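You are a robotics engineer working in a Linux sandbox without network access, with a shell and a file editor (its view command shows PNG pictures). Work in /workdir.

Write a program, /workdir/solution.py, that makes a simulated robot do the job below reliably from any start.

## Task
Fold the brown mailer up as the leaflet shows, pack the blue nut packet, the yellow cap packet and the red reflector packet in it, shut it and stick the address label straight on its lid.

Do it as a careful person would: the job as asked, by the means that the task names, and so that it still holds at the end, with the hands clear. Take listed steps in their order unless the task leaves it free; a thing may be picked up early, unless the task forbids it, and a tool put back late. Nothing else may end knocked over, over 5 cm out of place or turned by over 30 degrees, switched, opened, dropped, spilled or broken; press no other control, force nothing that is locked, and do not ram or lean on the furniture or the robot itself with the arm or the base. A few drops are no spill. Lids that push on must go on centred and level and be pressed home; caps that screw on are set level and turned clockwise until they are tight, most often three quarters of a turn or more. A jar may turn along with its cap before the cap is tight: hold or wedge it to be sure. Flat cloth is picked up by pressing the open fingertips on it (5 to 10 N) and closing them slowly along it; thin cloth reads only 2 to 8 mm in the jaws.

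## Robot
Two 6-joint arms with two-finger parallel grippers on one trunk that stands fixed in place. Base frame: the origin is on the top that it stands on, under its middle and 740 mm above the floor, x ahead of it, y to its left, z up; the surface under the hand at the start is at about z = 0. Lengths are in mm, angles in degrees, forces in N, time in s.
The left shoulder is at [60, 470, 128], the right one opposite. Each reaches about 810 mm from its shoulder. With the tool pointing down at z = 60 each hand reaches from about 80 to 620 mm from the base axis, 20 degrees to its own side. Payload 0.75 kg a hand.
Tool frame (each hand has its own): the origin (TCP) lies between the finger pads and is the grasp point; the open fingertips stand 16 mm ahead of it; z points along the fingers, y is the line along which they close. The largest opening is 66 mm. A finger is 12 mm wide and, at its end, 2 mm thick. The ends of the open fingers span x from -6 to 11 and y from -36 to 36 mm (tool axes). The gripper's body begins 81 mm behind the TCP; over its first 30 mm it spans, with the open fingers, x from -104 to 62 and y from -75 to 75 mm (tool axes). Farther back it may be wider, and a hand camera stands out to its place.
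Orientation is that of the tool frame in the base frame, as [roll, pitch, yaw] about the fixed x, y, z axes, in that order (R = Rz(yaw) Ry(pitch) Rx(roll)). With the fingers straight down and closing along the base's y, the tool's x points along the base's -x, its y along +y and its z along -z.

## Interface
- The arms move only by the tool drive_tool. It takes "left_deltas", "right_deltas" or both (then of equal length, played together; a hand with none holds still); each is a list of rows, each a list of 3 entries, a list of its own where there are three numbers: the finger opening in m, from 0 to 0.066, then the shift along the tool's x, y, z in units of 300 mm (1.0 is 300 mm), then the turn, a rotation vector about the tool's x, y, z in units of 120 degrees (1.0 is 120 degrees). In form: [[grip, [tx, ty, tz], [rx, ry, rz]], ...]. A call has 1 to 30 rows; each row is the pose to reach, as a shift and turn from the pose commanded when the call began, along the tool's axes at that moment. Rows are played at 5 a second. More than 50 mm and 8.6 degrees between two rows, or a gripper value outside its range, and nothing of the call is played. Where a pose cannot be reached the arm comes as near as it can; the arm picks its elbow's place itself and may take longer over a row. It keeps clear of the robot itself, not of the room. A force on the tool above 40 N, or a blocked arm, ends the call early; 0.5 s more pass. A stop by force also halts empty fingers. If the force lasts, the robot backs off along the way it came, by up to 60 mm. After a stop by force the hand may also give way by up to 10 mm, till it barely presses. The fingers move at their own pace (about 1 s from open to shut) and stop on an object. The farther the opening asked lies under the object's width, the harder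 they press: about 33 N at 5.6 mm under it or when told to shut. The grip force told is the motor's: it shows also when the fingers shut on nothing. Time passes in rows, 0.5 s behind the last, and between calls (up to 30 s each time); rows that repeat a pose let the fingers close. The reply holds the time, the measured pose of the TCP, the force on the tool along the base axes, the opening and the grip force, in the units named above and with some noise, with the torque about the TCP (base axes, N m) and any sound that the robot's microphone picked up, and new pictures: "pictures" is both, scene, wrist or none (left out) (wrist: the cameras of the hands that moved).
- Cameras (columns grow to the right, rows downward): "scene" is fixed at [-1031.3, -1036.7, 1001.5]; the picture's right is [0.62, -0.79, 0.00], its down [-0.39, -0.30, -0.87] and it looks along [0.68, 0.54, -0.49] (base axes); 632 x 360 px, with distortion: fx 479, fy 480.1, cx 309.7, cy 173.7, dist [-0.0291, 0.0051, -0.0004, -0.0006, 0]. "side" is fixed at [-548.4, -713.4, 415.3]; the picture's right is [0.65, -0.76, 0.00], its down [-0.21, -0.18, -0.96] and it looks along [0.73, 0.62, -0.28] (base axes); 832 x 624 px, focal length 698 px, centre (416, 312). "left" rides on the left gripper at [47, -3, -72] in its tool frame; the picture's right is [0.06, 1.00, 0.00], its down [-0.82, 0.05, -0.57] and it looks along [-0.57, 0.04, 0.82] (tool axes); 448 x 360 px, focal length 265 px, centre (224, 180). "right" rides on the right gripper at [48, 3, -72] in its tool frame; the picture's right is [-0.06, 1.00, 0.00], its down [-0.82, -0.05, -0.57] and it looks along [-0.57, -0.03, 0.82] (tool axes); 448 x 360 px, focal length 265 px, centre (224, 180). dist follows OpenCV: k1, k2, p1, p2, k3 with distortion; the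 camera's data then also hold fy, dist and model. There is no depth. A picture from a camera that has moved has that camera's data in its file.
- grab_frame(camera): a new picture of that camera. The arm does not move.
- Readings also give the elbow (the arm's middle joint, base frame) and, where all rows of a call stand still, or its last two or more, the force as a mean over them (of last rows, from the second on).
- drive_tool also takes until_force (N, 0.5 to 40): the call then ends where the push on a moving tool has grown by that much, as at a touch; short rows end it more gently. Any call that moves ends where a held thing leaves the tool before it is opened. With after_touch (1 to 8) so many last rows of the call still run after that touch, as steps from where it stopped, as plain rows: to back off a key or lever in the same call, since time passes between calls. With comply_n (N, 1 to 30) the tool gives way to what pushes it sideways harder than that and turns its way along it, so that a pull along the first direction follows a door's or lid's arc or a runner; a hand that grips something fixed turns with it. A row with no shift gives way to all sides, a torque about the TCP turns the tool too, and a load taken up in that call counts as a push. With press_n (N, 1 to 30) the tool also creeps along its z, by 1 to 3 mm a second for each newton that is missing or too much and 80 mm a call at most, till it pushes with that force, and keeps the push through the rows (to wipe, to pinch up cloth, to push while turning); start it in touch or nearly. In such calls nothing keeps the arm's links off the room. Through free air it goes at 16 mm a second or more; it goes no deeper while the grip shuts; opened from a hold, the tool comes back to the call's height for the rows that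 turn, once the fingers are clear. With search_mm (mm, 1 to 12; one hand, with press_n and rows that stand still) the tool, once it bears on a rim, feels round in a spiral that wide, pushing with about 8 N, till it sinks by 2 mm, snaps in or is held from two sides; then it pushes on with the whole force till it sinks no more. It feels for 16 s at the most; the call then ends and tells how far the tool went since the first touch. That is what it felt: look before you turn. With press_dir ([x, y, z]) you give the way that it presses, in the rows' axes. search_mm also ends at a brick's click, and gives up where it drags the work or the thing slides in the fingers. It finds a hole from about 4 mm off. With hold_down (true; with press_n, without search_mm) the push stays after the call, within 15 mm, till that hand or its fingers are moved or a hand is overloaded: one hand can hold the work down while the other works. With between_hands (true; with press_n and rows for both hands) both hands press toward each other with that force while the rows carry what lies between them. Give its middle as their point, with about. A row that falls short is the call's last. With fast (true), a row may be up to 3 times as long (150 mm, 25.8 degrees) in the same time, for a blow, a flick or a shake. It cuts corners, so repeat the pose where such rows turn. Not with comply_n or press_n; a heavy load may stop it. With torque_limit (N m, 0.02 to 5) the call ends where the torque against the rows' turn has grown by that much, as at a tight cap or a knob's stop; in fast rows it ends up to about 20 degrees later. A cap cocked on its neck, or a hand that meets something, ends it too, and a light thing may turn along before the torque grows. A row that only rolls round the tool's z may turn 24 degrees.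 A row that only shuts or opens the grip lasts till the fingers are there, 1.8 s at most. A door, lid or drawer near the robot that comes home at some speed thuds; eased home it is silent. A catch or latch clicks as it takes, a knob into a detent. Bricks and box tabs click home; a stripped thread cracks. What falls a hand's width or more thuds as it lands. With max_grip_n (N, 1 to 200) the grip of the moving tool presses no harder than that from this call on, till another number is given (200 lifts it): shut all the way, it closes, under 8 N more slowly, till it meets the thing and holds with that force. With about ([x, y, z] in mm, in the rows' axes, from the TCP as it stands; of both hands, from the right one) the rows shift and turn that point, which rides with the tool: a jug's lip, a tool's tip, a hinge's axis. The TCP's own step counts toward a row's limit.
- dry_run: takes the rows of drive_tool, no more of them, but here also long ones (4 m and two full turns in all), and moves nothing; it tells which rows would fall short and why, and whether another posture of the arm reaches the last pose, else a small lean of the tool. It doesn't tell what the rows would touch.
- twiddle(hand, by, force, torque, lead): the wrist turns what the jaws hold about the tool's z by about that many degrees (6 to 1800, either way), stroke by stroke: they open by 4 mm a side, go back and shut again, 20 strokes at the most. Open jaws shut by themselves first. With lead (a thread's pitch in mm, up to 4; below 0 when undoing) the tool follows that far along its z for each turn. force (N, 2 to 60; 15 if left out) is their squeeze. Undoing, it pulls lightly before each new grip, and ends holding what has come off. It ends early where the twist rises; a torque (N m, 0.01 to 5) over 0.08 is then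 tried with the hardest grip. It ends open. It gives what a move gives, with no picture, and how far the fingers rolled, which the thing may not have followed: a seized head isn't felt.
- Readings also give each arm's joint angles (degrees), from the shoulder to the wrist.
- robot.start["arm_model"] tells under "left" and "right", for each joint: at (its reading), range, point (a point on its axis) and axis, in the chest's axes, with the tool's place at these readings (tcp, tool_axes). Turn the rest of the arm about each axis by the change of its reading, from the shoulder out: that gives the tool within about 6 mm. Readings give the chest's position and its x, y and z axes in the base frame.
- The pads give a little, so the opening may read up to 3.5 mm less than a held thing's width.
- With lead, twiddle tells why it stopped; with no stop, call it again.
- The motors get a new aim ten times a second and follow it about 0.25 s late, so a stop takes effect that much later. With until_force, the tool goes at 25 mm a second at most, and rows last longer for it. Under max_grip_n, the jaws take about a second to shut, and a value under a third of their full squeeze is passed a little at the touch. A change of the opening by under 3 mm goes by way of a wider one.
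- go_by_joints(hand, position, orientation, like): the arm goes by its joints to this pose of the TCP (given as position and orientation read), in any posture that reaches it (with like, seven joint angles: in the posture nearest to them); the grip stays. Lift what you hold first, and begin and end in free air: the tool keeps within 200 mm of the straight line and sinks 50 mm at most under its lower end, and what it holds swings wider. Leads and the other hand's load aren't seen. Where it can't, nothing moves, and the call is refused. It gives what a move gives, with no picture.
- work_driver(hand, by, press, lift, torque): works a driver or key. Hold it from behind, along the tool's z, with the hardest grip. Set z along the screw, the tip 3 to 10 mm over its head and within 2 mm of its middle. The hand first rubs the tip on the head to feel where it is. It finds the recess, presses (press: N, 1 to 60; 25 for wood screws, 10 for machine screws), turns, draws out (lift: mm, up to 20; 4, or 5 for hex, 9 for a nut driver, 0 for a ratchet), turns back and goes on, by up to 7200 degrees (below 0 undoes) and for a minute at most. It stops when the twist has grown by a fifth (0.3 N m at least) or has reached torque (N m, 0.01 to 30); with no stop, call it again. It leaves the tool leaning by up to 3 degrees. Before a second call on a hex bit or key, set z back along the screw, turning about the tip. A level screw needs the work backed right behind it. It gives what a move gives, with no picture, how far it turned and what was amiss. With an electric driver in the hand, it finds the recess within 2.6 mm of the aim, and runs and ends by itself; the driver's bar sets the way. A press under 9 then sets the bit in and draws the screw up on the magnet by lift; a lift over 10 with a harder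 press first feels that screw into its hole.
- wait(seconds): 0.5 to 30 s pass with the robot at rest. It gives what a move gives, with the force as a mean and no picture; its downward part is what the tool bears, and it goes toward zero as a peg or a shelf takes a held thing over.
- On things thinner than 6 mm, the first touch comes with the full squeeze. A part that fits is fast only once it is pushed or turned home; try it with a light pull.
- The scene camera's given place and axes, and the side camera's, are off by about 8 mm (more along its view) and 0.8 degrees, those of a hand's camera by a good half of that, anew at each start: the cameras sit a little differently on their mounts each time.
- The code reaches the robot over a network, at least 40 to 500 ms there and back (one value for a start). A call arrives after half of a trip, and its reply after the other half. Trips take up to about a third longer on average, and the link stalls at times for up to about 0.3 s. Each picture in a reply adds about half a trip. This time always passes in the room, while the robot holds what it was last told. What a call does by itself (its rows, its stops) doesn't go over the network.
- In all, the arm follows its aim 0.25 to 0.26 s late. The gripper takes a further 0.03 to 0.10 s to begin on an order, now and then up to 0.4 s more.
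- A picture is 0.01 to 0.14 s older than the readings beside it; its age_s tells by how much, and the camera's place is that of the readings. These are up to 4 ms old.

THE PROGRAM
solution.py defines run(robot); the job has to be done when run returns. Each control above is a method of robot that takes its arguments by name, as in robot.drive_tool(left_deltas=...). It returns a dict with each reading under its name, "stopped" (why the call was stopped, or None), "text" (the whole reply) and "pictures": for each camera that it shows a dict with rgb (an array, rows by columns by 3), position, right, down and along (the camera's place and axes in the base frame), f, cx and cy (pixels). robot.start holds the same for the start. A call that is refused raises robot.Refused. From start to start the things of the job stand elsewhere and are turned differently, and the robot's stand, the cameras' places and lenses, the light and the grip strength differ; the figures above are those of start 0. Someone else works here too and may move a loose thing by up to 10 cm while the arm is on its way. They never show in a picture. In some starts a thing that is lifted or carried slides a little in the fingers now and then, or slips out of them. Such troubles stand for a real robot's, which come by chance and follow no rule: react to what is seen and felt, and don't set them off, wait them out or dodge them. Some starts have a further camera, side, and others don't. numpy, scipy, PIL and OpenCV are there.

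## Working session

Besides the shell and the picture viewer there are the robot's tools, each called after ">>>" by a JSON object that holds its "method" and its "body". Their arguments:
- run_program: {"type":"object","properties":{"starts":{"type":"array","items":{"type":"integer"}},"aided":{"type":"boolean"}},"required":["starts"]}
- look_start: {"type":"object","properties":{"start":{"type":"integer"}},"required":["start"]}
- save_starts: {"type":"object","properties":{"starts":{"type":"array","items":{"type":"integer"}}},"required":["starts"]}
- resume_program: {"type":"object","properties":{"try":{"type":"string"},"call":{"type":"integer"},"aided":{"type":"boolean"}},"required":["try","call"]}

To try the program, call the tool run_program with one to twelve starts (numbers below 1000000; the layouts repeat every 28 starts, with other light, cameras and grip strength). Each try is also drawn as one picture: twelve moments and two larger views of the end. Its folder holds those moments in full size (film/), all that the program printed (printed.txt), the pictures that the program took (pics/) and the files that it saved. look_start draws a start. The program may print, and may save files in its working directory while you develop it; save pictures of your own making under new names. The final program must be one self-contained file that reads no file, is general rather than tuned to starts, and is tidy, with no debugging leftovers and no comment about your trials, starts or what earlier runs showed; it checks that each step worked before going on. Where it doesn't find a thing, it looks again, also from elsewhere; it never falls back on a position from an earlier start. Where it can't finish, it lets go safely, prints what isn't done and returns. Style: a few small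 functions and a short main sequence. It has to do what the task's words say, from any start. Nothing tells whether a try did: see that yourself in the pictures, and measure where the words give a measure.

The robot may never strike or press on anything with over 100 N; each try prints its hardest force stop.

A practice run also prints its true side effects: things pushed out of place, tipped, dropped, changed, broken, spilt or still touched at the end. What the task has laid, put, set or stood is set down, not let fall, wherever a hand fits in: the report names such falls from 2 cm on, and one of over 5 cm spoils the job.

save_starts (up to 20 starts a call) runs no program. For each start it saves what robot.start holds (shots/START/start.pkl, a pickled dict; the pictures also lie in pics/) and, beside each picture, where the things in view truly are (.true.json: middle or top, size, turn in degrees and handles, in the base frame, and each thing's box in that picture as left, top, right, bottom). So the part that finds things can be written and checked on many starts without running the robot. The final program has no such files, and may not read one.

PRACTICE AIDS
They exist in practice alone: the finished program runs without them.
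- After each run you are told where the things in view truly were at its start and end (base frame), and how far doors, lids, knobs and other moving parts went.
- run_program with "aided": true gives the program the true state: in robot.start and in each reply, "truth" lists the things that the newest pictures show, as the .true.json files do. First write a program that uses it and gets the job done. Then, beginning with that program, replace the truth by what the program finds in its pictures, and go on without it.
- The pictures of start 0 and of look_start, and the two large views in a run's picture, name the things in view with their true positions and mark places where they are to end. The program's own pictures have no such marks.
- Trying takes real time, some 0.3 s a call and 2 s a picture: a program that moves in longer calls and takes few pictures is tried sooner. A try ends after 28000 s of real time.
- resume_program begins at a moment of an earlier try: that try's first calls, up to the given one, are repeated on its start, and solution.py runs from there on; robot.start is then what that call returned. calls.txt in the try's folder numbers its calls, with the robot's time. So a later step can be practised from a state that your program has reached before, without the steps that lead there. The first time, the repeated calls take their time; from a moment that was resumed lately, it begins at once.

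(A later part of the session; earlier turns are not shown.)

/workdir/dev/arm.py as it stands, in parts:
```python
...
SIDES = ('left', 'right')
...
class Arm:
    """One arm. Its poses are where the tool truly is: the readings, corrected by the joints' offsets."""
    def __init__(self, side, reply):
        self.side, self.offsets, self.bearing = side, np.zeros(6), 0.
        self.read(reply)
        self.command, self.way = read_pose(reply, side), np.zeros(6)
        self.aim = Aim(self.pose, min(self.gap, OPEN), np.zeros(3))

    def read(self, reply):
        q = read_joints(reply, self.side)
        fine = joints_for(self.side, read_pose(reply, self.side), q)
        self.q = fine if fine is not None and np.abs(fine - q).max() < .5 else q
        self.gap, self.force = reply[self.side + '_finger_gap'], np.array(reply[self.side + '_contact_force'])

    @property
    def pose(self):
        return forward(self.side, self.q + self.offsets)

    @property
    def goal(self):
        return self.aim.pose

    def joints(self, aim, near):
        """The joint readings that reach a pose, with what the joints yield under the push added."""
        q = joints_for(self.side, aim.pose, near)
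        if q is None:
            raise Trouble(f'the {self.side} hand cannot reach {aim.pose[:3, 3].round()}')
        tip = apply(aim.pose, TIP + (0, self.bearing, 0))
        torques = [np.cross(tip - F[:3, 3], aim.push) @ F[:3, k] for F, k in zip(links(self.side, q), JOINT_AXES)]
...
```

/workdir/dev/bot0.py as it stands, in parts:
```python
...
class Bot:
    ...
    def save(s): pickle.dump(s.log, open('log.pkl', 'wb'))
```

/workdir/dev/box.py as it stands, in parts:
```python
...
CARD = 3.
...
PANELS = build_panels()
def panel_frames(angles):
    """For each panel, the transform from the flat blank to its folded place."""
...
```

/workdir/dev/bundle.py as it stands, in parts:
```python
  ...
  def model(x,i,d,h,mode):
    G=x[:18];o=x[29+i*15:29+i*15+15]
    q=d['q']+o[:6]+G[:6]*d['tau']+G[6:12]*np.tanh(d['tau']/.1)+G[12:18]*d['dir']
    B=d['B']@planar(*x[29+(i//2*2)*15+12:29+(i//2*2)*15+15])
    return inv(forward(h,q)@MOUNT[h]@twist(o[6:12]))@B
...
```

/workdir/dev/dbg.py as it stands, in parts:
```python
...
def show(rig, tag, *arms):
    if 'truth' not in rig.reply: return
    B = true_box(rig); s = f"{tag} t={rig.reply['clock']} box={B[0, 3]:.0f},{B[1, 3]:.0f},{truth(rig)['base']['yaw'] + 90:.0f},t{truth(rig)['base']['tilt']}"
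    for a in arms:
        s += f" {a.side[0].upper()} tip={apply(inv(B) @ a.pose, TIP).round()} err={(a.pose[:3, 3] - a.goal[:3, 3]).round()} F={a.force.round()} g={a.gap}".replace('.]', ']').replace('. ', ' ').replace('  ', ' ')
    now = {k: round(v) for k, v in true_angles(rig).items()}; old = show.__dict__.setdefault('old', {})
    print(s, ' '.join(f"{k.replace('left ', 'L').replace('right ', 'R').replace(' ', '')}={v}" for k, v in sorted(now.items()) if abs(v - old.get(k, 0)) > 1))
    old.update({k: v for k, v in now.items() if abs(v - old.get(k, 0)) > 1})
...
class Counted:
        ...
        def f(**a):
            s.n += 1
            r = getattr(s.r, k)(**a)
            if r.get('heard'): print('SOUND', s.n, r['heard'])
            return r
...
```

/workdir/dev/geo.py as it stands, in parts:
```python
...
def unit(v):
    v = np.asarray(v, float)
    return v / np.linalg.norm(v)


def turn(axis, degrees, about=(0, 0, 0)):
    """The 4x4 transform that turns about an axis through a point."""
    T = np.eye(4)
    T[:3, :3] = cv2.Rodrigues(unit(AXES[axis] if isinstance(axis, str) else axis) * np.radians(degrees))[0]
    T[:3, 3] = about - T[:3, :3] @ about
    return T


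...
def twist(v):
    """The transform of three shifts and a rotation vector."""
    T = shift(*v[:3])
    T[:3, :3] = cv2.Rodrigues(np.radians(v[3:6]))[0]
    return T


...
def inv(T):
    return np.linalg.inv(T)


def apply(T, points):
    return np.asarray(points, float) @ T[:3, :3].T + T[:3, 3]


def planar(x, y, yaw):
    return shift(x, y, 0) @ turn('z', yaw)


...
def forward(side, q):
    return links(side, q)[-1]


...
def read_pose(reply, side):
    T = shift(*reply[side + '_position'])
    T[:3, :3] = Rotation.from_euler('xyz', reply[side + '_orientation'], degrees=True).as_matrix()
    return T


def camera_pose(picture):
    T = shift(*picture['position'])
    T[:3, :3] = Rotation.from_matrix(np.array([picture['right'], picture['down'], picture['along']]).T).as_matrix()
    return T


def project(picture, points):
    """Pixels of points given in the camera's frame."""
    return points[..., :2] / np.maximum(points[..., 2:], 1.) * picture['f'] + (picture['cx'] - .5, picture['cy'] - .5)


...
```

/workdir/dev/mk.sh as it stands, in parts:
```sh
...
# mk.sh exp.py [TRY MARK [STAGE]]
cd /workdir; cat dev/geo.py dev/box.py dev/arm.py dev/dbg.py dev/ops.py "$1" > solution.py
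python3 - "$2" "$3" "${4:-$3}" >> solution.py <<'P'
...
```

View /workdir/pics/m.png

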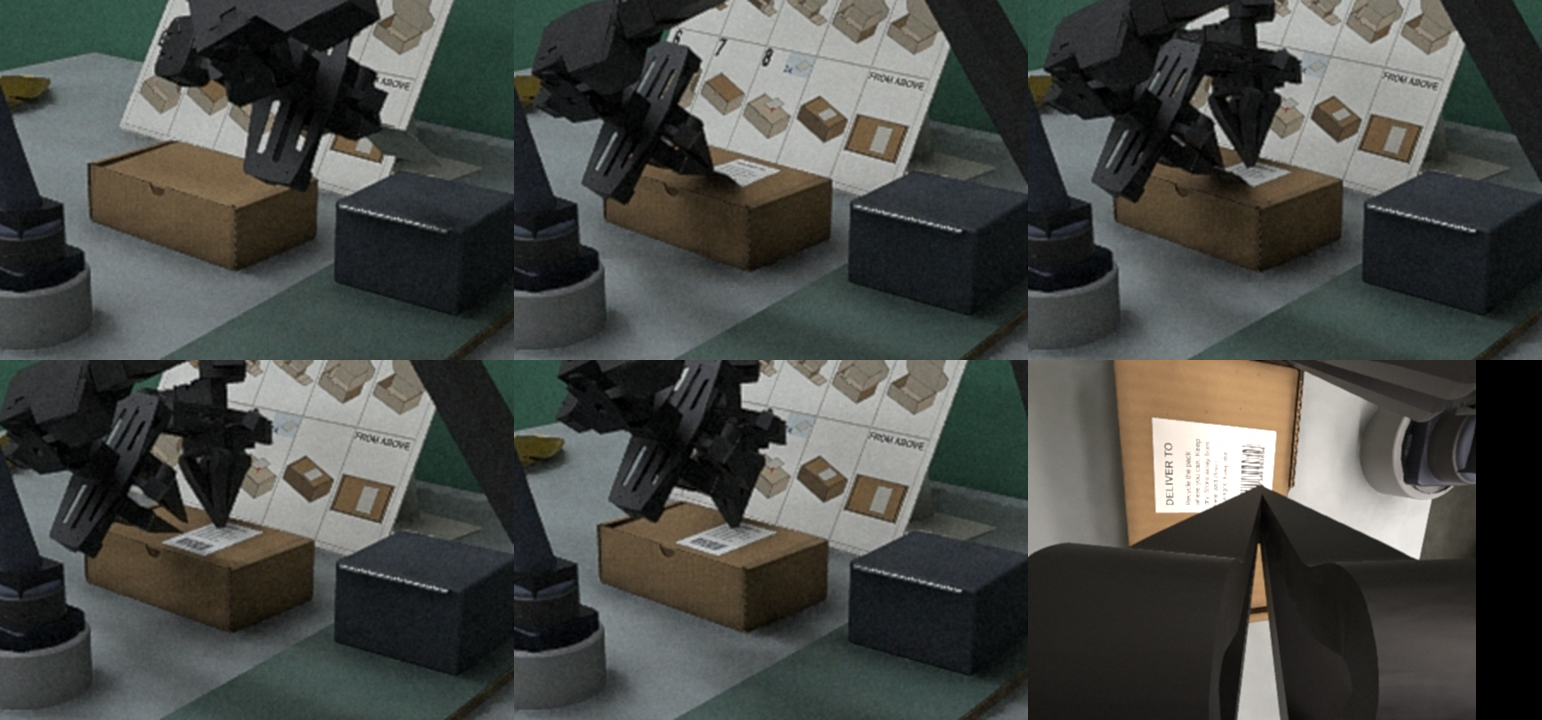

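View /workdir/runs/045_start0/film.png

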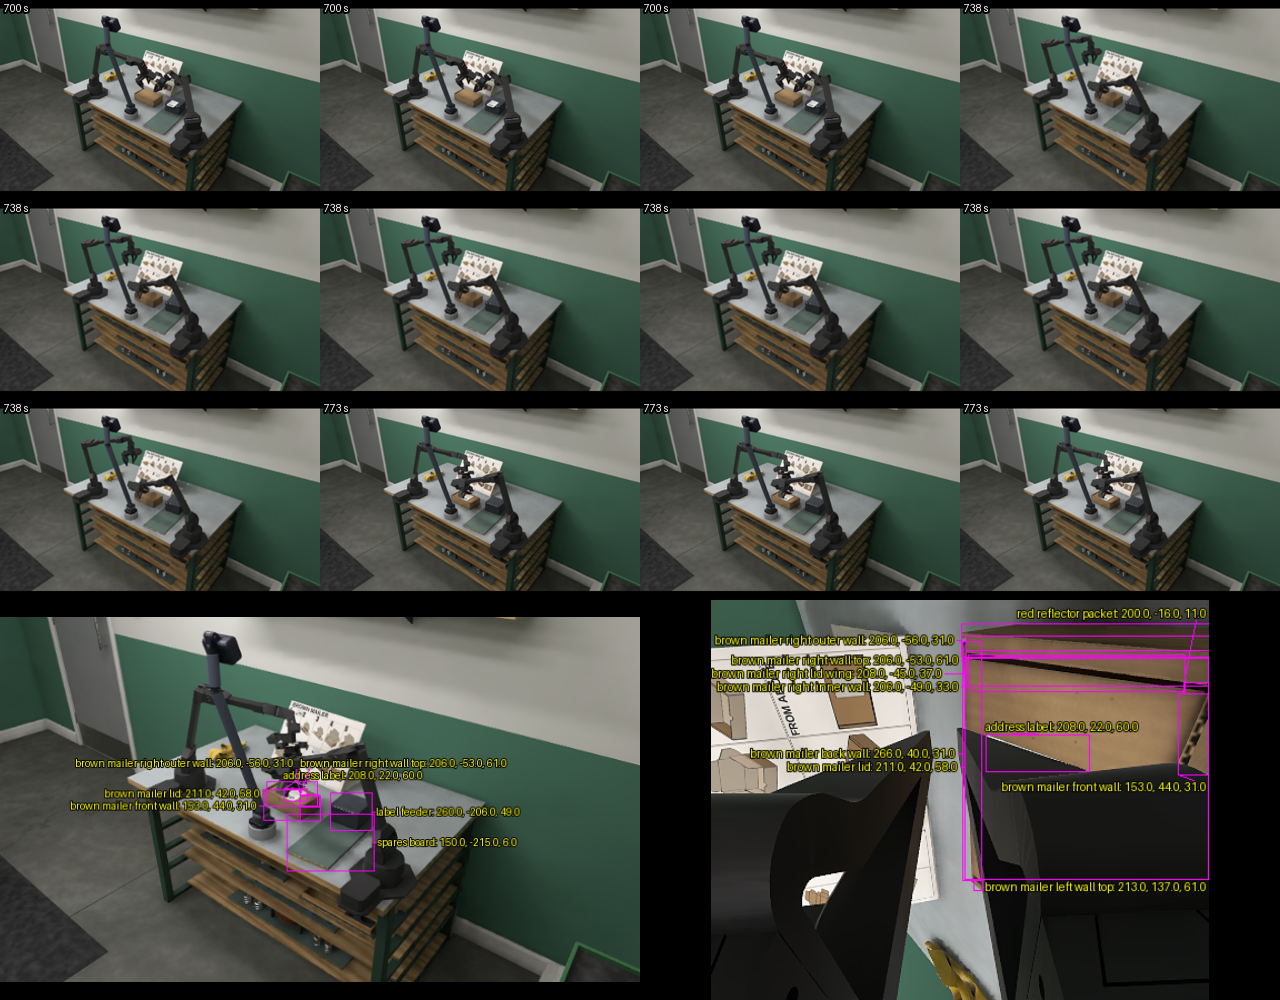

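```bash
cd /workdir; python3 - <<'E'
from PIL import Image
import pickle,numpy as np
W=Image.new('RGB',(1580,900))
for i,n in enumerate((1,3,5,8,11,14,17,20,23,26)):
    m=Image.open(f'shots/{n}/pics/000_scene.png').convert('RGB').crop((170,80,430,280)).resize((316,243),Image.LANCZOS)
    W.paste(m,(i%5*316,i//5*243))
for j,(st,h,k) in enumerate(((0,'left',3),(1,'left',9),(2,'right',30),(1,'right',40))):
    L=pickle.load(open(f'runs/004_start{st}/log.pkl','rb'))
    ps=[r['pictures'][h] for r in L[1:] if h in r.get('pictures',{})]
    W.paste(Image.fromarray(ps[k%len(ps)]['rgb']).resize((395,317)),(j*395,500))
W.crop((0,0,1580,820)).save('pics/m.png')
print(len(L),[k for k in L[0]['pictures']['scene'] if k!='rgb'], L[0].keys())
E
cat runs/004_start0/solution.py | tail -32
```

```text
117 ['position', 'right', 'down', 'along', 'f', 'cx', 'cy', 'fy', 'dist', 'model', 'age_s'] dict_keys(['stopped', 'text', 'clock', 'left_position', 'left_orientation', 'left_contact_force', 'left_torque', 'left_finger_gap', 'left_gripper_force', 'left_joint angles', 'left_elbow', 'right_position', 'right_orientation', 'right_contact_force', 'right_torque', 'right_finger_gap', 'right_gripper_force', 'right_joint angles', 'right_elbow', 'chest position', 'chest axes', 'truth', 'pictures', 'arm_model'])
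        R = turn('z', rng.uniform(-110, 110)) @ turn('x', rng.uniform(-35, 35)) @ turn('y', rng.uniform(-10, 50)) @ DOWN
        look = (R @ MOUNT)[:3, 2]
        if look[2] > -.65: continue
        T = shift(*(aim - look * rng.uniform(220, 330))) @ R @ MOUNT @ inv(MOUNT) 
        T[:3, 3] -= R[:3, :3] @ MOUNT[:3, 3]
        q = joints_for(h, T)
        if q is None or q[4] < 25 or abs(q[3]) > 90 or abs(q[5]) > 150 or q[2] < 22: continue
        pts = apply(T, [(x, y, z) for x in (-104, 62) for y in (-75, 75) for z in (-81, -150)] + [(0, 0, 16), (0, 0, -200)])
        if pts[:, 2].min() < 120 or pts[:, 0].max() > 390 + .4 * pts[:, 2].min() - 30 or (np.hypot(pts[:, 0] + 40, pts[:, 1]) < 130).any() or pts[:,0].min()<20 or (np.hypot(pts[:, 0] - 60, pts[:, 1] - 470) < 150).any(): continue
        out.append((T, q))
    res = [out.pop(0)]
    while out:
        out.sort(key=lambda o: np.abs(o[1] - res[-1][1]).max()); res.append(out.pop(0))
    return res
def jgo(b, h, q, **kw):
    q0 = joints_for(h, b.cmd[h]); n = int(np.abs(q - q0).max() / 4) + 1
    return b.play({h: b.rows(h, [(forward(h, q0 + (q - q0) * i / n), None) for i in range(1, n + 1)], 45, 8.3) }, **kw)
def run(robot):
    b = Bot(robot); rng = np.random.default_rng(1)
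    c = [t for t in robot.start['truth'] if t['name'] == 'brown mailer'][0]['centre']
    park = {'left': shift(300, 470, 330) @ DOWN, 'right': shift(300, -470, 300) @ DOWN}
    b.go('right', park['right'])
    for h in ('left', 'right'):
        for k, (T, q) in enumerate(views(h, rng, 24, c)):
            jgo(b, h, q)
            if k < 3:
                e0 = read_joints(b.last, h) - q
                b.take(robot.wait(seconds=2)); print(e0, read_joints(b.last, h) - q)
            b.go(h, pictures='wrist')
        b.go(h, g=0); b.go(h, pictures='wrist'); b.go(h, g=33); b.go(h, pictures='wrist'); b.go(h, g=66)
        jgo(b, h, joints_for(h, park[h]))
    b.save()
```

View /workdir/pics/m.png

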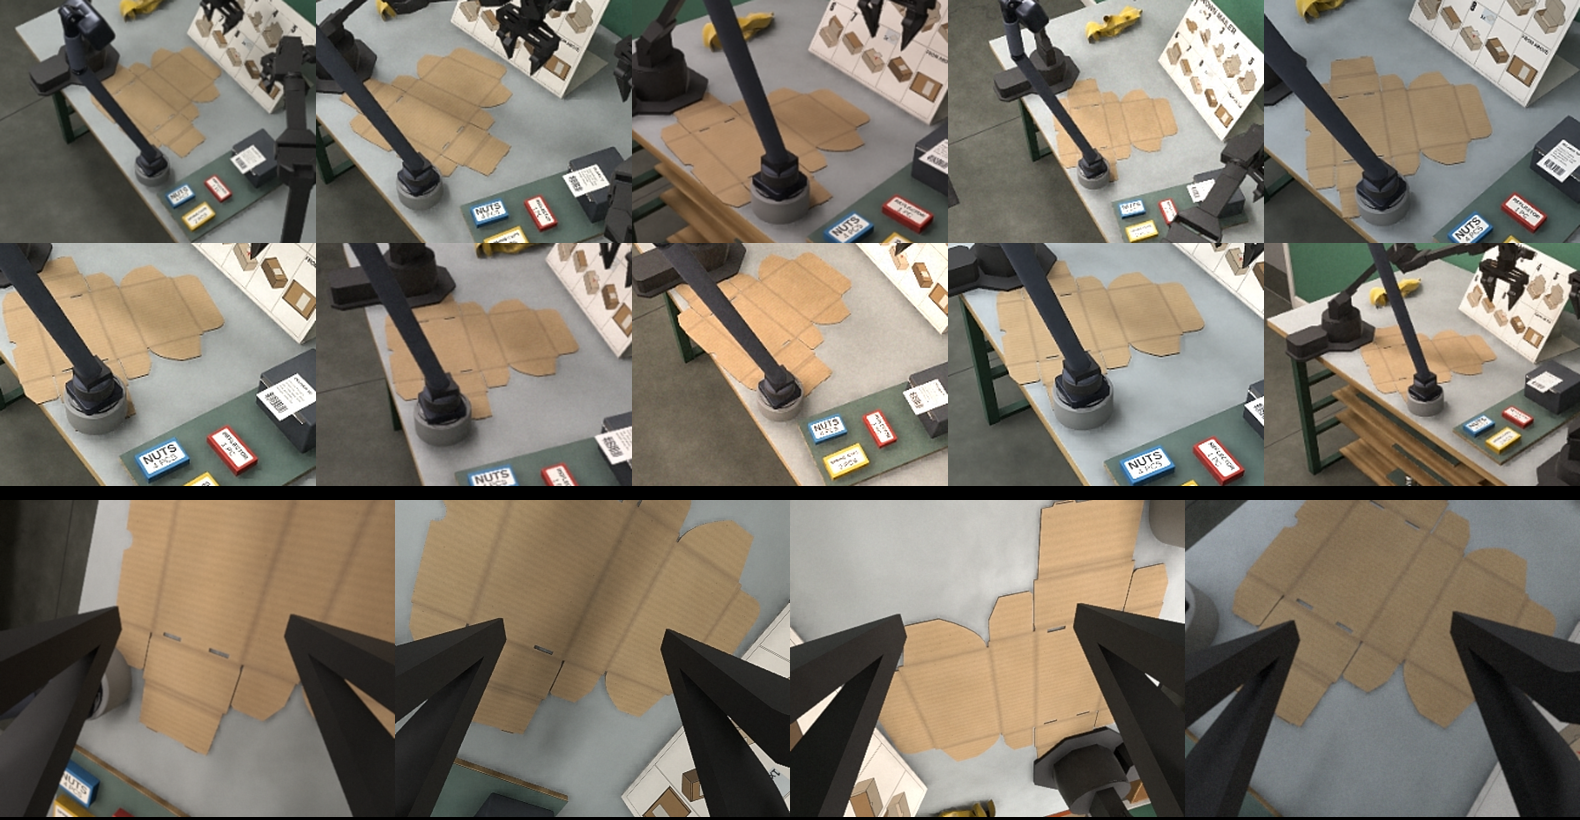

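```bash
cd /workdir; cat > dev/t.py <<'E'
import pickle,json
exec(open('dev/geo.py').read()+open('dev/box.py').read())
np.set_printoptions(precision=2,suppress=True,linewidth=150)
rows=[]
for n in range(28):
    S=pickle.load(open(f'shots/{n}/start.pkl','rb'))
    T={t['name']:t for c in S['pictures'] for t in json.load(open(f'shots/{n}/pics/000_{c}.true.json'))['things']}
    m=T['brown mailer']; B=planar(*m['centre'][:2],(m['yaw']+180)%180-90)
    s=f"{n} {m['centre'][:2]} {(m['yaw']+180)%180-90:.0f} "
    for c in('scene',):
        p=S['pictures'][c]; f=cv2.GaussianBlur(p['rgb'].astype('f4'),(0,0),1)+4
        g=np.array([(x,y,3) for x in range(-40,260,15) for y in range(-70,71,15)]); t=np.array([(x,y,0) for x in range(150,300,15) for y in (-190,-175,175,190)])
        o=[]
        for P in(g,t):
            u=project(p,apply(inv(camera_pose(p))@B,P)).round().astype(int); u=u[(u>=0).all(1)&(u<f.shape[1::-1]).all(1)]; v=np.median(f[u[:,1],u[:,0]],0); o.append(v)
        s+=f"card {o[0].round()} w={np.log(o[0][0]/o[0][2]):.2f} table w={np.log(o[1][0]/o[1][2]):.2f} l={o[1].mean():.0f} dist={p.get('dist',[0])[0]:.2f} f={p['f']:.0f} {p['rgb'].shape[:2]} {p.get('model')}"
    for c in('left','right'):
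        p=S['pictures'][c]; f=p['rgb'].astype('f4')+4; fing=np.median(f[300:350,40:80].reshape(-1,3),0); s+=f" | {fing.round()} f={p['f']}"
    print(s.replace('.0','').replace('. ',' ').replace('.]',']'))
E
python3 dev/t.py
```

```text
0 [102, 191] 7 card [167 141 109] w=0.42 table w=-03 l=152 dist=-03 f=479 (360, 632) radial | [43 40 36] f=264.7 | [29 32 31] f=264.7
1 [115, 213] 8 card [159 134 100] w=0.46 table w=-01 l=153 dist=-03 f=479 (360, 632) radial | [108 100  86] f=264.7 | [28 28 28] f=264.7
2 [106, 217] 1 card [203 171 131] w=0.44 table w=00 l=195 dist=-03 f=411 (360, 632) radial | [35 34 33] f=264.7 | [49 48 44] f=264.7
3 [120, 162] 18 card [179 151 114] w=0.45 table w=-01 l=169 dist=-03 f=479 (360, 632) radial | [61 93 77] f=264.7 | [34 34 32] f=264.7
4 [84, 196] -16 card [209 175 141] w=0.39 table w=-03 l=195 dist=-03 f=479 (360, 632) radial | [35 36 36] f=264.7 | [35 37 39] f=264.7
5 [56, 177] -7 card [153 121  91] w=0.52 table w=05 l=139 dist=-03 f=479 (360, 632) radial | [43 38 33] f=264.7 | [41 42 40] f=264.7
6 [107, 201] 7 card [185 153 115] w=0.47 table w=02 l=173 dist=-03 f=416 (360, 632) radial | [30 30 31] f=264.7 | [41 43 41] f=264.7
7 [76, 183] -18 card [201 161 118] w=0.53 table w=09 l=167 dist=-03 f=345 (360, 632) radial | [ 86 118  93] f=264.7 | [39 37 35] f=264.7
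8 [78, 177] -18 card [217 180 137] w=0.45 table w=02 l=203 dist=-03 f=479 (360, 632) radial | [59 91 77] f=264.7 | [46 45 45] f=264.7
9 [65, 182] 26 card [157 130  98] w=0.47 table w=00 l=152 dist=-03 f=479 (360, 632) radial | [40 39 36] f=264.7 | [29 29 26] f=264.7
10 [60, 219] -30 card [161 131  96] w=0.51 table w=05 l=150 dist=-03 f=479 (360, 632) radial | [138 123 106] f=264.7 | [30 28 26] f=264.7
11 [103, 177] -38 card [159 137 107] w=0.40 table w=-07 l=147 dist=-03 f=414 (360, 632) radial | [49 77 66] f=264.7 | [27 28 28] f=264.7
12 [78, 215] -21 card [208 166 121] w=0.54 table w=09 l=189 dist=-03 f=441 (360, 632) radial | [44 40 35] f=264.7 | [34 33 30] f=264.7
13 [118, 184] 22 card [201 170 133] w=0.41 table w=-02 l=193 dist=-03 f=458 (360, 632) radial | [48 47 45] f=264.7 | [35 34 32] f=264.7
14 [64, 181] -17 card [186 157 117] w=0.46 table w=01 l=186 dist=-03 f=479 (360, 632) radial | [66 98 81] f=264.7 | [37 38 36] f=264.7
15 [64, 214] 11 card [159 131 100] w=0.46 table w=00 l=144 dist=-03 f=459 (360, 632) radial | [46 43 39] f=264.7 | [25 24 24] f=264.7
16 [86, 177] -18 card [198 170 131] w=0.41 table w=-03 l=204 dist=-03 f=459 (360, 632) radial | [49 48 44] f=264.7 | [42 40 33] f=264.7
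17 [66, 217] -7 card [172 140 107] w=0.48 table w=03 l=160 dist=-03 f=430 (360, 632) radial | [55 88 76] f=264.7 | [32 34 32] f=264.7
18 [95, 166] 13 card [175 141 106] w=0.50 table w=05 l=160 dist=-03 f=479 (360, 632) radial | [138 121 100] f=264.7 | [37 35 32] f=264.7
19 [121, 184] -28 card [158 130  94] w=0.52 table w=04 l=154 dist=-03 f=372 (360, 632) radial | [34 32 30] f=264.7 | [32 30 27] f=264.7
20 [44, 206] 12 card [225 177 127] w=0.57 table w=0.13 l=189 dist=-03 f=479 (360, 632) radial | [57 51 47] f=264.7 | [38 36 32] f=264.7
21 [106, 168] 4 card [155 127  95] w=0.49 table w=02 l=143 dist=-03 f=435 (360, 632) radial | [39 37 35] f=264.7 | [26 26 28] f=264.7
22 [107, 211] -16 card [193 160 122] w=0.46 table w=02 l=184 dist=-03 f=436 (360, 632) radial | [46 43 39] f=264.7 | [33 34 32] f=264.7
23 [64, 218] -16 card [187 160 124] w=0.41 table w=-05 l=181 dist=-03 f=476 (360, 632) radial | [46 47 42] f=264.7 | [29 29 28] f=264.7
24 [91, 179] -27 card [176 140 101] w=0.55 table w=09 l=153 dist=-03 f=436 (360, 632) radial | [39 35 31] f=264.7 | [33 31 28] f=264.7
25 [108, 187] -37 card [152 129  96] w=0.46 table w=06 l=81 dist=-03 f=479 (360, 632) radial | [41 39 35] f=264.7 | [30 30 26] f=264.7
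26 [104, 212] -25 card [190 154 116] w=0.49 table w=09 l=188 dist=-03 f=479 (360, 632) radial | [29 27 25] f=264.7 | [44 41 37] f=264.7
27 [58, 210] -1 card [207 177 146] w=0.35 table w=-08 l=204 dist=-03 f=472 (360, 632) radial | [ 73 107  91] f=264.7 | [41 40 39] f=264.7
```

```bash
cd /workdir; cp -r dev dev_old; python3 - <<'E'
s=open('dev/geo.py').read()
s=s[:s.index('def project(picture')].rstrip()+'\n'
open('dev/geo.py','w').write(s)
E
cat >> dev/box.py <<'E'


class Box:
    """Where the mailer is thought to lie (x, y, turn), and the angles of its creases."""

    def __init__(self):
        self.place, self.angles = np.zeros(3), {name: 0. for name in PANELS if name != 'base'}

    @property
    def pose(self):
        return planar(*self.place)

    def frame(self, panel, **angles):
        return self.pose @ panel_frames({**self.angles, **angles})[panel]

    def way(self, x, y, z):
        return apply(turn('z', self.place[2]), (x, y, z))
E
cat > dev/see.py <<'E'


# ---------------------------------------------------------------- seeing

class View:
    """A picture, and the joints of the arm that carries its camera."""

    def __init__(self, picture, arm=None):
        rgb, self.f, self.centre = picture['rgb'], picture['f'], np.array([picture['cx'], picture['cy']]) - .5
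        if picture.get('dist') is not None:
            lens, plain = (np.array([[self.f, 0, self.centre[0]], [0, fy, self.centre[1]], [0, 0, 1]])
                           for fy in (picture.get('fy', self.f), self.f))
            rgb = cv2.undistort(np.ascontiguousarray(rgb), lens, np.array(picture['dist'], float), None, plain)
        self.arm, self.given, self.size = arm, camera_pose(picture), np.array(rgb.shape[1::-1])
        self.q, self.gap = (arm.q, arm.gap) if arm else (None, None)
        self.colour = cv2.GaussianBlur(rgb.astype(np.float32), (0, 0), .7) + 4
        self.warm = np.log(self.colour[..., 0] / self.colour[..., 2])
        self.light = self.colour.mean(2) / np.percentile(self.colour.mean(2), 95)
        self.card = np.where((self.warm > .26) & (self.light > .15), 1, np.where(self.light > .4, -1, 0)).astype(np.float32)

    @property
    def pose(self):
        return forward(self.arm.side, self.q + self.arm.offsets) @ self.arm.camera if self.arm else self.given

    def project(self, points):
        """Pixels of points given in the camera's frame."""
        return points[..., :2] / np.maximum(points[..., 2:], 1.) * self.f + self.centre

    def pixels(self, points):
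        return self.project(apply(inv(self.pose), points))

    def on_level(self, pixels, z):
        """The points at height z that these pixels show."""
        T, xy = self.pose, (np.asarray(pixels, float) - self.centre) / self.f
        rays = np.c_[xy, np.ones(len(xy))] @ T[:3, :3].T
        return T[:3, 3] + rays * (z - T[2, 3]) / np.minimum(rays[:, 2:], -1e-3)


def sample(image, pixels, outside=np.nan):
    p = pixels.reshape(-1, pixels.shape[-2], 2).astype(np.float32)
    return cv2.remap(image, p[..., 0], p[..., 1], cv2.INTER_LINEAR, borderMode=cv2.BORDER_CONSTANT,
                     borderValue=outside).reshape(pixels.shape[:-1])


def across(directions):
    return directions[:, ::-1] * (-1, 1) / np.maximum(np.linalg.norm(directions, axis=1, keepdims=True), 1e-9)


def find_falls(image, light, pixels, normals, reach, least):
    """How far along each normal the image falls by least or more, toward something that is not dark; else NaN."""
    if not len(pixels):
        return np.zeros(0)
    along = np.arange(-reach - 3, reach + 3.1, .5)
    line = pixels[:, None] + normals[:, None] * along[:, None]
    values = sample(image, line)
    real = (values[:, :-12] - values[:, 12:] > least) & (sample(light, line)[:, 12:] > .33)
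    steep = np.nan_to_num(np.where(real, values[:, 4:-8] - values[:, 8:-4], 0))
    best = (steep * (1 - .5 * (along[6:-6] / reach) ** 2)).argmax(1).clip(1, steep.shape[1] - 2)
    a, b, c = (steep[np.arange(len(best)), best + k] for k in (-1, 0, 1))
    found = along[6:-6][best] + (.25 * (a - c) / np.minimum(a - 2 * b + c, -1e-6)).clip(-.5, .5)
    return np.where(b > least / 3, found, np.nan)


def fit(knobs, observe, reaches):
    """Turns the knobs (holder, key, spread) till the model's edges lie on those in the pictures.

    observe(reach) looks for edges within that many pixels and gives a function for their distances from the model.
    Returns how unsure each knob remains."""
    def distances(values):
        for (holder, key, _), value in zip(knobs, values):
            holder[key] = value
        return misfit()
    prior, spread = np.array([(holder[key], sigma) for holder, key, sigma in knobs]).T
    x = prior.copy()
    for reach in reaches:
        misfit = observe(reach)
        r, step = distances(x), np.zeros(len(x))
        J = np.array([distances(x + nudge) - r for nudge in np.eye(len(x)) * .01]).T / .01
        for scale in np.array([1, .5, .3, .2, .2]) * reach:
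            weighted = J.T / (1 + ((r + J @ step) / scale) ** 2) / (2 + reach / 2) ** 2
            H = weighted @ J + np.diag(spread ** -2.)
            step = -np.linalg.solve(H, weighted @ r + (x - prior) / spread ** 2)
        x += step
        distances(x)
    return np.sqrt(np.diag(np.linalg.inv(H)))


def rim_points():
    """Points along both faces' edges of every panel: the panel's number, the point, and the edge's direction."""
    rows = []
    for number, (*_, outline) in enumerate(PANELS.values()):
        for a, b in zip(np.array(outline, float), np.roll(outline, -1, 0)):
            shares = np.linspace(0, 1, int(np.linalg.norm(b - a) / 4) + 2)[:-1]
            rows += [(number, *(a + (b - a) * t), z, *unit(b - a), 0, t > 0) for t in shares for z in (0, CARD)]
    rows = np.array(rows)
    return rows[:, 0].astype(int), rows[:, 1:4], rows[:, 4:7], rows[:, 7] > 0


RIM_PANEL, RIM, RIM_ALONG, RIM_STRAIGHT = rim_points()


def folded(box, points=RIM):
    frames = box.pose @ np.array(list(panel_frames(box.angles).values()))
    return np.einsum('nij,nj->ni', frames[RIM_PANEL, :3, :3], points) + frames[RIM_PANEL, :3, 3]


def silhouette(view, rim, scale):
    """The mask that the mailer covers in a view, from its rim points."""
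    seen = apply(inv(view.pose), rim)
    pixels = (((view.project(seen) + .5) * scale - .5) * 8).clip(-1e5, 1e5).astype(np.int32)
    mask = np.zeros((view.size[::-1] * scale).astype(int), np.uint8)
    for number in range(len(PANELS)):
        points = pixels[(RIM_PANEL == number) & (seen[:, 2] > 20)]
        if len(points) > 2:
            cv2.fillConvexPoly(mask, cv2.convexHull(points), 1, shift=3)
    return mask


def outline(view, box):
    """The rim points that lie on the mailer's silhouette in a view, their pixels and their outward normals."""
    rim = folded(box)
    mask, pixels = silhouette(view, rim, 3), view.pixels(rim)
    normals = across(view.pixels(folded(box, RIM + RIM_ALONG)) - pixels)
    covered = sample(mask, (pixels[:, None] + normals[:, None] * np.array([-4, -.8, .8, 4])[:, None]) * 3 + 1, 1)
    outward = covered[:, 1].astype(int) - covered[:, 2]
    inside = ((pixels > 5) & (pixels < view.size - 6)).all(1) & (apply(inv(view.pose), rim)[:, 2] > 20)
    index = np.flatnonzero(RIM_STRAIGHT & inside & (outward != 0) & (np.where(outward > 0, covered[:, 3], covered[:, 0]) == 0))
    return index, pixels[index], normals[index] * outward[index, None]


def card_edges(box, views, reach):
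    matches = []
    for view in views:
        index, pixels, normals = outline(view, box)
        found = find_falls(view.warm, view.light, pixels, normals, reach, .22)
        ok = ~np.isnan(found)
        matches.append((view, index[ok], normals[ok], ((pixels * normals).sum(1) + found)[ok]))

    def misfit():
        rim = folded(box)
        return np.concatenate([(view.pixels(rim[index]) * normals).sum(1) - at for view, index, normals, at in matches])
    return misfit


def finger_rim(gap):
    """Points on the fingers' edges that the hand's camera sees against the room, and their directions (tool frame)."""
    edges = (((5.8, 0, 16.4), (-4.8, 0, 0)), ((9.1, 2.3, 13.4), (9.3, 2.9, -32)), ((-2.9, .3, 12.3), (-16.6, 4.6, -46)))
    rows = np.array([(np.add(start, (0, gap / 2, 0)) + t * np.array(way), way) for start, way in edges for t in np.linspace(0, 1, 12)])
    rows = np.concatenate([rows, rows * (1, -1, 1)])
    return rows[:, 0], rows[:, 1]


def finger_edges(views, reach):
    matches = []
    for view in views:
        points, ways = finger_rim(view.gap)
        middles = np.sign(points[:, 1:2]) * (0, view.gap / 2 + 4, 0)
        pixels, ahead, middles = (view.project(apply(inv(view.arm.camera), p)) for p in (points, points + ways * .01, middles))
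        normals = across(ahead - pixels)
        normals *= np.sign(((pixels - middles) * normals).sum(1, keepdims=True))
        found = find_falls(-view.light, view.light, pixels, normals, reach, .15)
        ok = ~np.isnan(found)
        matches.append((view, points[ok], normals[ok], ((pixels * normals).sum(1) + found)[ok]))
    return lambda: np.concatenate([(view.project(apply(inv(view.arm.camera), points)) * normals).sum(1) - at
                                   for view, points, normals, at in matches])


def knobs_of(values, spreads):
    return [(values, i, spread) for i, spread in enumerate(spreads)]


def calibrate(arm, box, views, place_spread):
    """Finds the arm's joint offsets and its camera's seat from pictures of its fingers and of the flat blank."""
    def observe(reach):
        card, fingers = card_edges(box, views, reach), finger_edges(views, 3)
        return lambda: np.r_[card(), fingers() * (2 + reach / 2) / 3]
    seat = knobs_of(arm.seat, (4, 4, 4, .5, .5, .5))
    fit(seat, lambda reach: finger_edges(views, reach), (30, 15, 6, 3))
    arm.seat[3:] = 0
    knobs = seat + knobs_of(arm.offsets, (.6, .6, .6, 2, 2, 2)) + knobs_of(box.place, place_spread)
    return fit(knobs, observe, (40, 30, 20, 12, 6, 3, 3))


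def search(box, views, reach, step, turn_reach, turn_step):
    """Puts the box at that place nearby at which its rim covers the most card and the least background."""
    body = apply(inv(box.pose), folded(box))[::13]
    body += (body.mean(0) - body) * .03
    shifts = np.mgrid[-reach:reach + 1:step, -reach:reach + 1:step].reshape(2, -1).T + box.place[:2]
    turns = box.place[2] + np.arange(-turn_reach, turn_reach + 1, turn_step)
    scores = np.zeros((len(turns), len(shifts)))
    for view in views:
        card = cv2.GaussianBlur(view.card, (0, 0), 2)
        for row, yaw in zip(scores, turns):
            row += sample(card, view.pixels(apply(turn('z', yaw), body) + np.c_[shifts, 0 * shifts[:, 0]][:, None]), 0).mean(1)
    i, j = np.unravel_index(scores.argmax(), scores.shape)
    box.place[:] = *shifts[j], turns[i]
    return scores.max()


def support(box, views):
    """Of the silhouette's points that nothing dark hides: how many the pictures bear out, and what share that is."""
    hits = shown = 0
    for view in views:
        _, pixels, normals = outline(view, box)
        if len(pixels):
            hit = ~np.isnan(find_falls(view.warm, view.light, pixels, normals, 2, .22))
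            clear = sample(np.abs(view.card), pixels[:, None] + normals[:, None] * np.array([[-3], [3]]), 0).min(1) > .9
            hits, shown = hits + hit.sum(), shown + (hit | clear).sum()
    return hits, hits / max(shown, 1)
E
python3 - <<'E'
s=open('/workdir/dev/arm.py').read()
s=s.replace("""        self.side, self.offsets, self.bearing = side, np.zeros(6), 0.
""","""        self.side, self.offsets, self.seat, self.bearing = side, np.zeros(6), np.zeros(6), 0.
        self.mount = inv(read_pose(reply, side)) @ camera_pose(reply['pictures'][side])
""").replace("""    @property
    def goal(self):""","""    @property
    def camera(self):
        \"\"\"The hand's camera in the tool frame.\"\"\"
        return self.mount @ twist(self.seat)

    @property
    def goal(self):""")
open('/workdir/dev/arm.py','w').write(s)
E
cat > dev/t.py <<'E'
import pickle,json,time
for f in('geo','box','arm','see'): exec(open(f'dev/{f}.py').read())
np.set_printoptions(precision=2,suppress=True,linewidth=150)
for n in range(28):
    S=pickle.load(open(f'shots/{n}/start.pkl','rb'))
    m={t['name']:t for c in S['pictures'] for t in json.load(open(f'shots/{n}/pics/000_{c}.true.json'))['things']}['brown mailer']; tr=np.r_[m['centre'][:2],(m['yaw']+180)%180-90]
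    t=time.time(); box=Box(); box.place[:]=150,100,0; v=[View(S['pictures']['scene'])]
    s=search(box,v,250,14,180,8); a=box.place-tr
    fit(knobs_of(box.place,(15,15,8)),lambda r:card_edges(box,v,r),(10,6,3,3))
    print(n,round(s,2),a,box.place-tr,support(box,v),round(time.time()-t,1))
E
python3 dev/t.py
```

```text
0 0.6 [  78.   79. -123.] [  96.66   70.04 -118.09] (np.int64(295), np.float64(0.5959595959595959)) 1.2
1 0.65 [ 9. 15. -4.] [ 9.71  6.85 -0.31] (np.int64(526), np.float64(1.0)) 1.3
2 0.74 [-24.  -3.   3.] [-17.22  -4.46  -0.13] (np.int64(529), np.float64(0.9943609022556391)) 1.2
3 0.68 [-10.  10.   2.] [-9.58 13.5   0.22] (np.int64(532), np.float64(0.9962546816479401)) 1.2
4 0.61 [12. 18.  4.] [18.7  17.5   0.67] (np.int64(443), np.float64(0.9609544468546638)) 1.1
5 0.71 [  26.   37. -117.] [  22.97   44.49 -116.88] (np.int64(108), np.float64(0.26732673267326734)) 1.2
6 0.65 [-11.  -1.   5.] [-7.01 -1.53  0.76] (np.int64(388), np.float64(1.0)) 1.2
7 0.75 [ 62. -39.  86.] [ 56.52 -50.78  90.87] (np.int64(167), np.float64(0.3856812933025404)) 1.3
8 0.63 [ 116.    9. -122.] [ 121.48   13.07 -118.88] (np.int64(227), np.float64(0.454)) 1.1
9 0.67 [  3. -10.   2.] [ 4.11 -5.33 -0.3 ] (np.int64(368), np.float64(0.9735449735449735)) 1.2
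10 0.74 [-6. -5.  2.] [-4.75  1.91 -0.92] (np.int64(527), np.float64(0.9529837251356239)) 1.2
11 0.56 [ 105.  -33. -134.] [ 109.36  -37.02 -132.7 ] (np.int64(127), np.float64(0.3038277511961722)) 1.1
12 0.68 [-10. -15.   1.] [ -1.86 -12.35   0.46] (np.int64(421), np.float64(0.9034334763948498)) 1.2
13 0.74 [20. 16. -2.] [22.06 12.24  0.37] (np.int64(318), np.float64(0.9968652037617555)) 1.2
14 0.6 [ 4. 19. -3.] [ 3.4  13.35 -0.28] (np.int64(408), np.float64(0.8717948717948718)) 1.1
15 0.65 [4. 0. 1.] [ 4.9   4.07 -0.94] (np.int64(276), np.float64(0.9108910891089109)) 1.3
16 0.55 [  66.   37. -114.] [  70.64   28.45 -113.22] (np.int64(102), np.float64(0.26288659793814434)) 1.2
17 0.58 [  86.   11. -133.] [  97.66   16.56 -131.55] (np.int64(90), np.float64(0.2803738317757009)) 1.2
18 0.68 [ 1. -8. -1.] [  8.06 -14.83   0.49] (np.int64(488), np.float64(0.9938900203665988)) 1.2
19 0.77 [-11.  16.   0.] [-5.29  9.87  0.56] (np.int64(550), np.float64(1.0)) 1.2
20 0.79 [-4. 22.  0.] [ 4.07 14.37 -0.13] (np.int64(450), np.float64(0.8395522388059702)) 1.1
21 0.63 [  4. -10.   0.] [ -3.16 -15.99   0.83] (np.int64(420), np.float64(1.0)) 1.0
22 0.69 [17. 31. -4.] [14.61 19.7  -0.35] (np.int64(401), np.float64(0.9828431372549019)) 1.2
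23 0.59 [ 4. 24.  4.] [ 1.77 17.96 -0.53] (np.int64(383), np.float64(0.9075829383886256)) 1.1
24 0.69 [ 5.  7. -1.] [ 5.39 -0.35 -0.03] (np.int64(432), np.float64(0.8888888888888888)) 1.2
25 0.79 [ 16. -15.   1.] [  7.14 -15.61   0.06] (np.int64(455), np.float64(0.9538784067085954)) 1.2
26 0.71 [ 132.   44. -115.] [ 126.93   52.79 -117.96] (np.int64(196), np.float64(0.47804878048780486)) 1.2
27 0.6 [  94.   32. -123.] [ 101.1    34.14 -122.2 ] (np.int64(113), np.float64(0.29815303430079154)) 1.1
```

```bash
cd /workdir; python3 - <<'E'
s=open('dev/see.py').read()
a=s.index('def search('); b=s.index('def support(')
s=s[:a]+'''def likely_places(box, views, reach, turn_reach):
    """The places nearby at which the box's rim covers the most card and the least background, the best first."""
    body = apply(inv(box.pose), folded(box))[::13]
    body += (body.mean(0) - body) * .03
    shifts = np.mgrid[-reach:reach:35j, -reach:reach:35j].reshape(2, -1).T + box.place[:2]
    turns = box.place[2] + np.linspace(-turn_reach, turn_reach, 45)
    scores = np.zeros((len(turns), len(shifts)))
    for view in views:
        card = cv2.GaussianBlur(view.card, (0, 0), 2)
        for row, yaw in zip(scores, turns):
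            row += sample(card, view.pixels(apply(turn('z', yaw), body) + np.c_[shifts, 0 * shifts[:, 0]][:, None]), 0).mean(1)
    best = scores.max(1)
    peaks = [i for i in np.argsort(-best) if best[i] == best[max(i - 2, 0):i + 3].max()]
    return [np.r_[shifts[scores[i].argmax()], turns[i]] for i in peaks[:6]]


def search(box, views, reach, turn_reach):
    """Puts the box at the place nearby that the pictures bear out best."""
    tried = []
    for box.place[:] in likely_places(box, views, reach, turn_reach):
        fit(knobs_of(box.place, (15, 15, 8)), lambda r: card_edges(box, views, r), (16, 10, 6, 3))
        hits, share = support(box, views)
        tried.append((hits * share, share, *box.place))
    _, share, *box.place[:] = max(tried)
    return share


'''+s[b:]
open('dev/see.py','w').write(s)
E
cat > dev/t.py <<'E'
import pickle,json,time
for f in('geo','box','arm','see'): exec(open(f'dev/{f}.py').read())
np.set_printoptions(precision=2,suppress=True,linewidth=150)
o=''
for n in range(28):
    S=pickle.load(open(f'shots/{n}/start.pkl','rb'))
    m={t['name']:t for c in S['pictures'] for t in json.load(open(f'shots/{n}/pics/000_{c}.true.json'))['things']}['brown mailer']; tr=np.r_[m['centre'][:2],(m['yaw']+180)%180-90]
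    t=time.time(); box=Box(); box.place[:]=150,100,0; v=[View(S['pictures']['scene'])]
    s=search(box,v,250,180)
    o+=f'{n} {s:.2f} {(box.place-tr).round()} {time.time()-t:.1f}; '
print(o)
for st in (0,1,2):
    L=pickle.load(open(f'runs/004_start{st}/log.pkl','rb'))
    m=[t for t in L[0]['truth'] if t['name']=='brown mailer'][0]; tr=np.r_[m['centre'][:2],(m['yaw']+180)%180-90]
    for h in SIDES:
      for sel in (list(range(26)),[0,5,10,15,20,24],[2,7,12,17,22,24]):
        arm=Arm(h,L[0]); V=[]
        for r in L[1:]:
            if h in r.get('pictures',{}): arm.read(r); V.append(View(r['pictures'][h],arm))
        box=Box(); box.place[:]=tr+(15,-15,1); t=time.time(); V=[V[i] for i in sel]
        sd=calibrate(arm,box,V,(20,20,2)); print(st,h,len(sel),arm.offsets,arm.seat,box.place-tr,'%d %.2f'%support(box,V),round(time.time()-t,1))
print(sd)
E
python3 dev/t.py
```

```text
0 0.99 [13. 24. -1.] 1.5; 1 1.00 [10.  7. -0.] 1.4; 2 0.99 [-17.  -4.  -0.] 1.3; 3 1.00 [-10.  14.   0.] 1.4; 4 0.96 [19. 18.  1.] 1.3; 5 0.32 [  20.   36. -110.] 1.4; 6 1.00 [-7. -2.  1.] 1.4; 7 0.87 [15. -1. -0.] 1.5; 8 0.92 [ 20. -18.   1.] 1.5; 9 0.97 [ 4. -5. -0.] 1.5; 10 0.95 [-5.  2. -1.] 1.4; 11 0.93 [4. 5. 1.] 1.4; 12 0.90 [ -2. -12.   0.] 1.5; 13 1.00 [22. 12.  0.] 1.3; 14 0.87 [ 3. 13. -0.] 1.4; 15 0.91 [ 5.  5. -1.] 1.7; 16 0.95 [-2. -1.  1.] 1.4; 17 1.00 [-14.  -4.   0.] 1.4; 18 1.00 [  8. -15.   1.] 1.5; 19 1.00 [-5. 10.  1.] 1.4; 20 0.84 [ 4. 14. -0.] 1.4; 21 1.00 [ -3. -16.   1.] 1.7; 22 0.98 [15. 19. -0.] 1.6; 23 0.91 [ 2. 18. -1.] 1.5; 24 0.89 [ 5. -0. -0.] 1.5; 25 0.95 [  7. -16.   0.] 1.3; 26 0.95 [33. 11. -1.] 1.1; 27 0.97 [23. -8. -0.] 1.0; 
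0 left 26 [ 0.2  -0.39  0.2  -1.1  -0.02  0.59] [-2.63  0.36  5.52  0.36 -0.43  0.51] [-0.05  0.11 -0.57] 4543 0.95 2.9
0 left 6 [ 0.21 -0.34  0.19 -1.11  0.03  0.89] [-2.9   0.29  5.53  0.31 -0.28  0.46] [ 0.08  0.54 -0.72] 1047 0.96 0.8
0 left 6 [ 0.2  -0.29  0.09 -1.17  0.03  0.76] [-2.89  0.34  5.45  0.33 -0.29  0.45] [-0.13 -0.32 -0.6 ] 1029 0.94 0.8
0 right 26 [ 0.07  0.18 -0.56 -1.71  0.49 -1.98] [3.53 4.38 0.05 0.01 0.49 0.92] [ 7.04 -1.38 -0.78] 5252 0.96 3.0
0 right 6 [ 0.06  0.04 -0.33 -1.64  0.33 -2.08] [3.71 4.39 0.07 0.02 0.39 0.89] [ 6.72 -1.55 -0.76] 1131 0.94 0.8
0 right 6 [ 0.05  0.06 -0.39 -1.7   0.51 -2.01] [3.57 4.44 0.05 0.05 0.47 0.88] [ 6.51 -2.38 -0.66] 1240 0.91 0.8
1 left 26 [ 0.04  0.37  0.08  2.53  0.85 -2.67] [ 2.84 -4.02  0.29 -0.02  0.36 -0.43] [0.94 2.5  0.99] 4908 0.98 2.9
1 left 6 [ 0.05  0.26  0.1   2.43  0.74 -2.51] [ 2.83 -4.02  0.37 -0.02  0.37 -0.36] [1.22 1.58 0.86] 1165 0.99 0.8
1 left 6 [ 0.04  0.44 -0.04  2.66  0.91 -2.74] [ 2.9  -4.    0.3  -0.01  0.33 -0.36] [1.82 2.8  0.94] 1257 0.97 0.8
1 right 26 [-0.15 -0.19  0.28  0.18  0.86  2.24] [ 3.26 -0.34 -1.88  0.28  0.29  0.11] [-3.95  1.15  0.32] 6112 0.98 3.2
1 right 6 [-0.17 -0.16  0.25  0.2   0.79  2.02] [ 3.57 -0.29 -1.89  0.31  0.12  0.12] [-3.9   1.39  0.43] 1343 0.95 0.8
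1 right 6 [-0.16 -0.01  0.16  0.39  0.75  2.06] [ 3.49 -0.44 -1.83  0.22  0.16  0.14] [-4.49  2.38  0.35] 1478 0.97 0.9
2 left 26 [ 0.09  0.09 -0.38  0.72 -0.02 -0.13] [-3.56 -2.69 -1.42 -0.08 -0.01 -0.32] [4.96 1.77 0.33] 4985 0.99 3.3
2 left 6 [ 0.09  0.01 -0.33  0.67 -0.05 -0.12] [-3.5  -2.8  -1.4  -0.11 -0.05 -0.25] [4.77 1.41 0.32] 1259 0.98 1.3
2 left 6 [ 0.08 -0.   -0.27  0.74 -0.08 -0.26] [-3.4  -2.61 -1.43 -0.02 -0.09 -0.29] [4.57 2.06 0.39] 1067 1.00 0.8
2 right 26 [-0.09  0.23 -0.15  0.69 -0.79 -2.94] [ 0.11  0.24  8.7   0.23 -0.21  0.25] [2.11 1.46 0.31] 6186 0.97 3.3
2 right 6 [-0.09  0.24 -0.16  0.64 -0.8  -2.93] [-0.04  0.27  8.71  0.26 -0.13  0.22] [2.23 1.68 0.34] 1386 0.97 0.8
2 right 6 [-0.09  0.17  0.02  0.67 -0.91 -2.93] [ 0.    0.19  8.7   0.19 -0.15  0.22] [2.2  1.36 0.3 ] 1424 0.94 0.8
[0.28 0.13 0.2  0.05 0.16 0.1  0.54 0.2  0.31 0.11 0.2  0.26 6.57 1.27 0.58]
```

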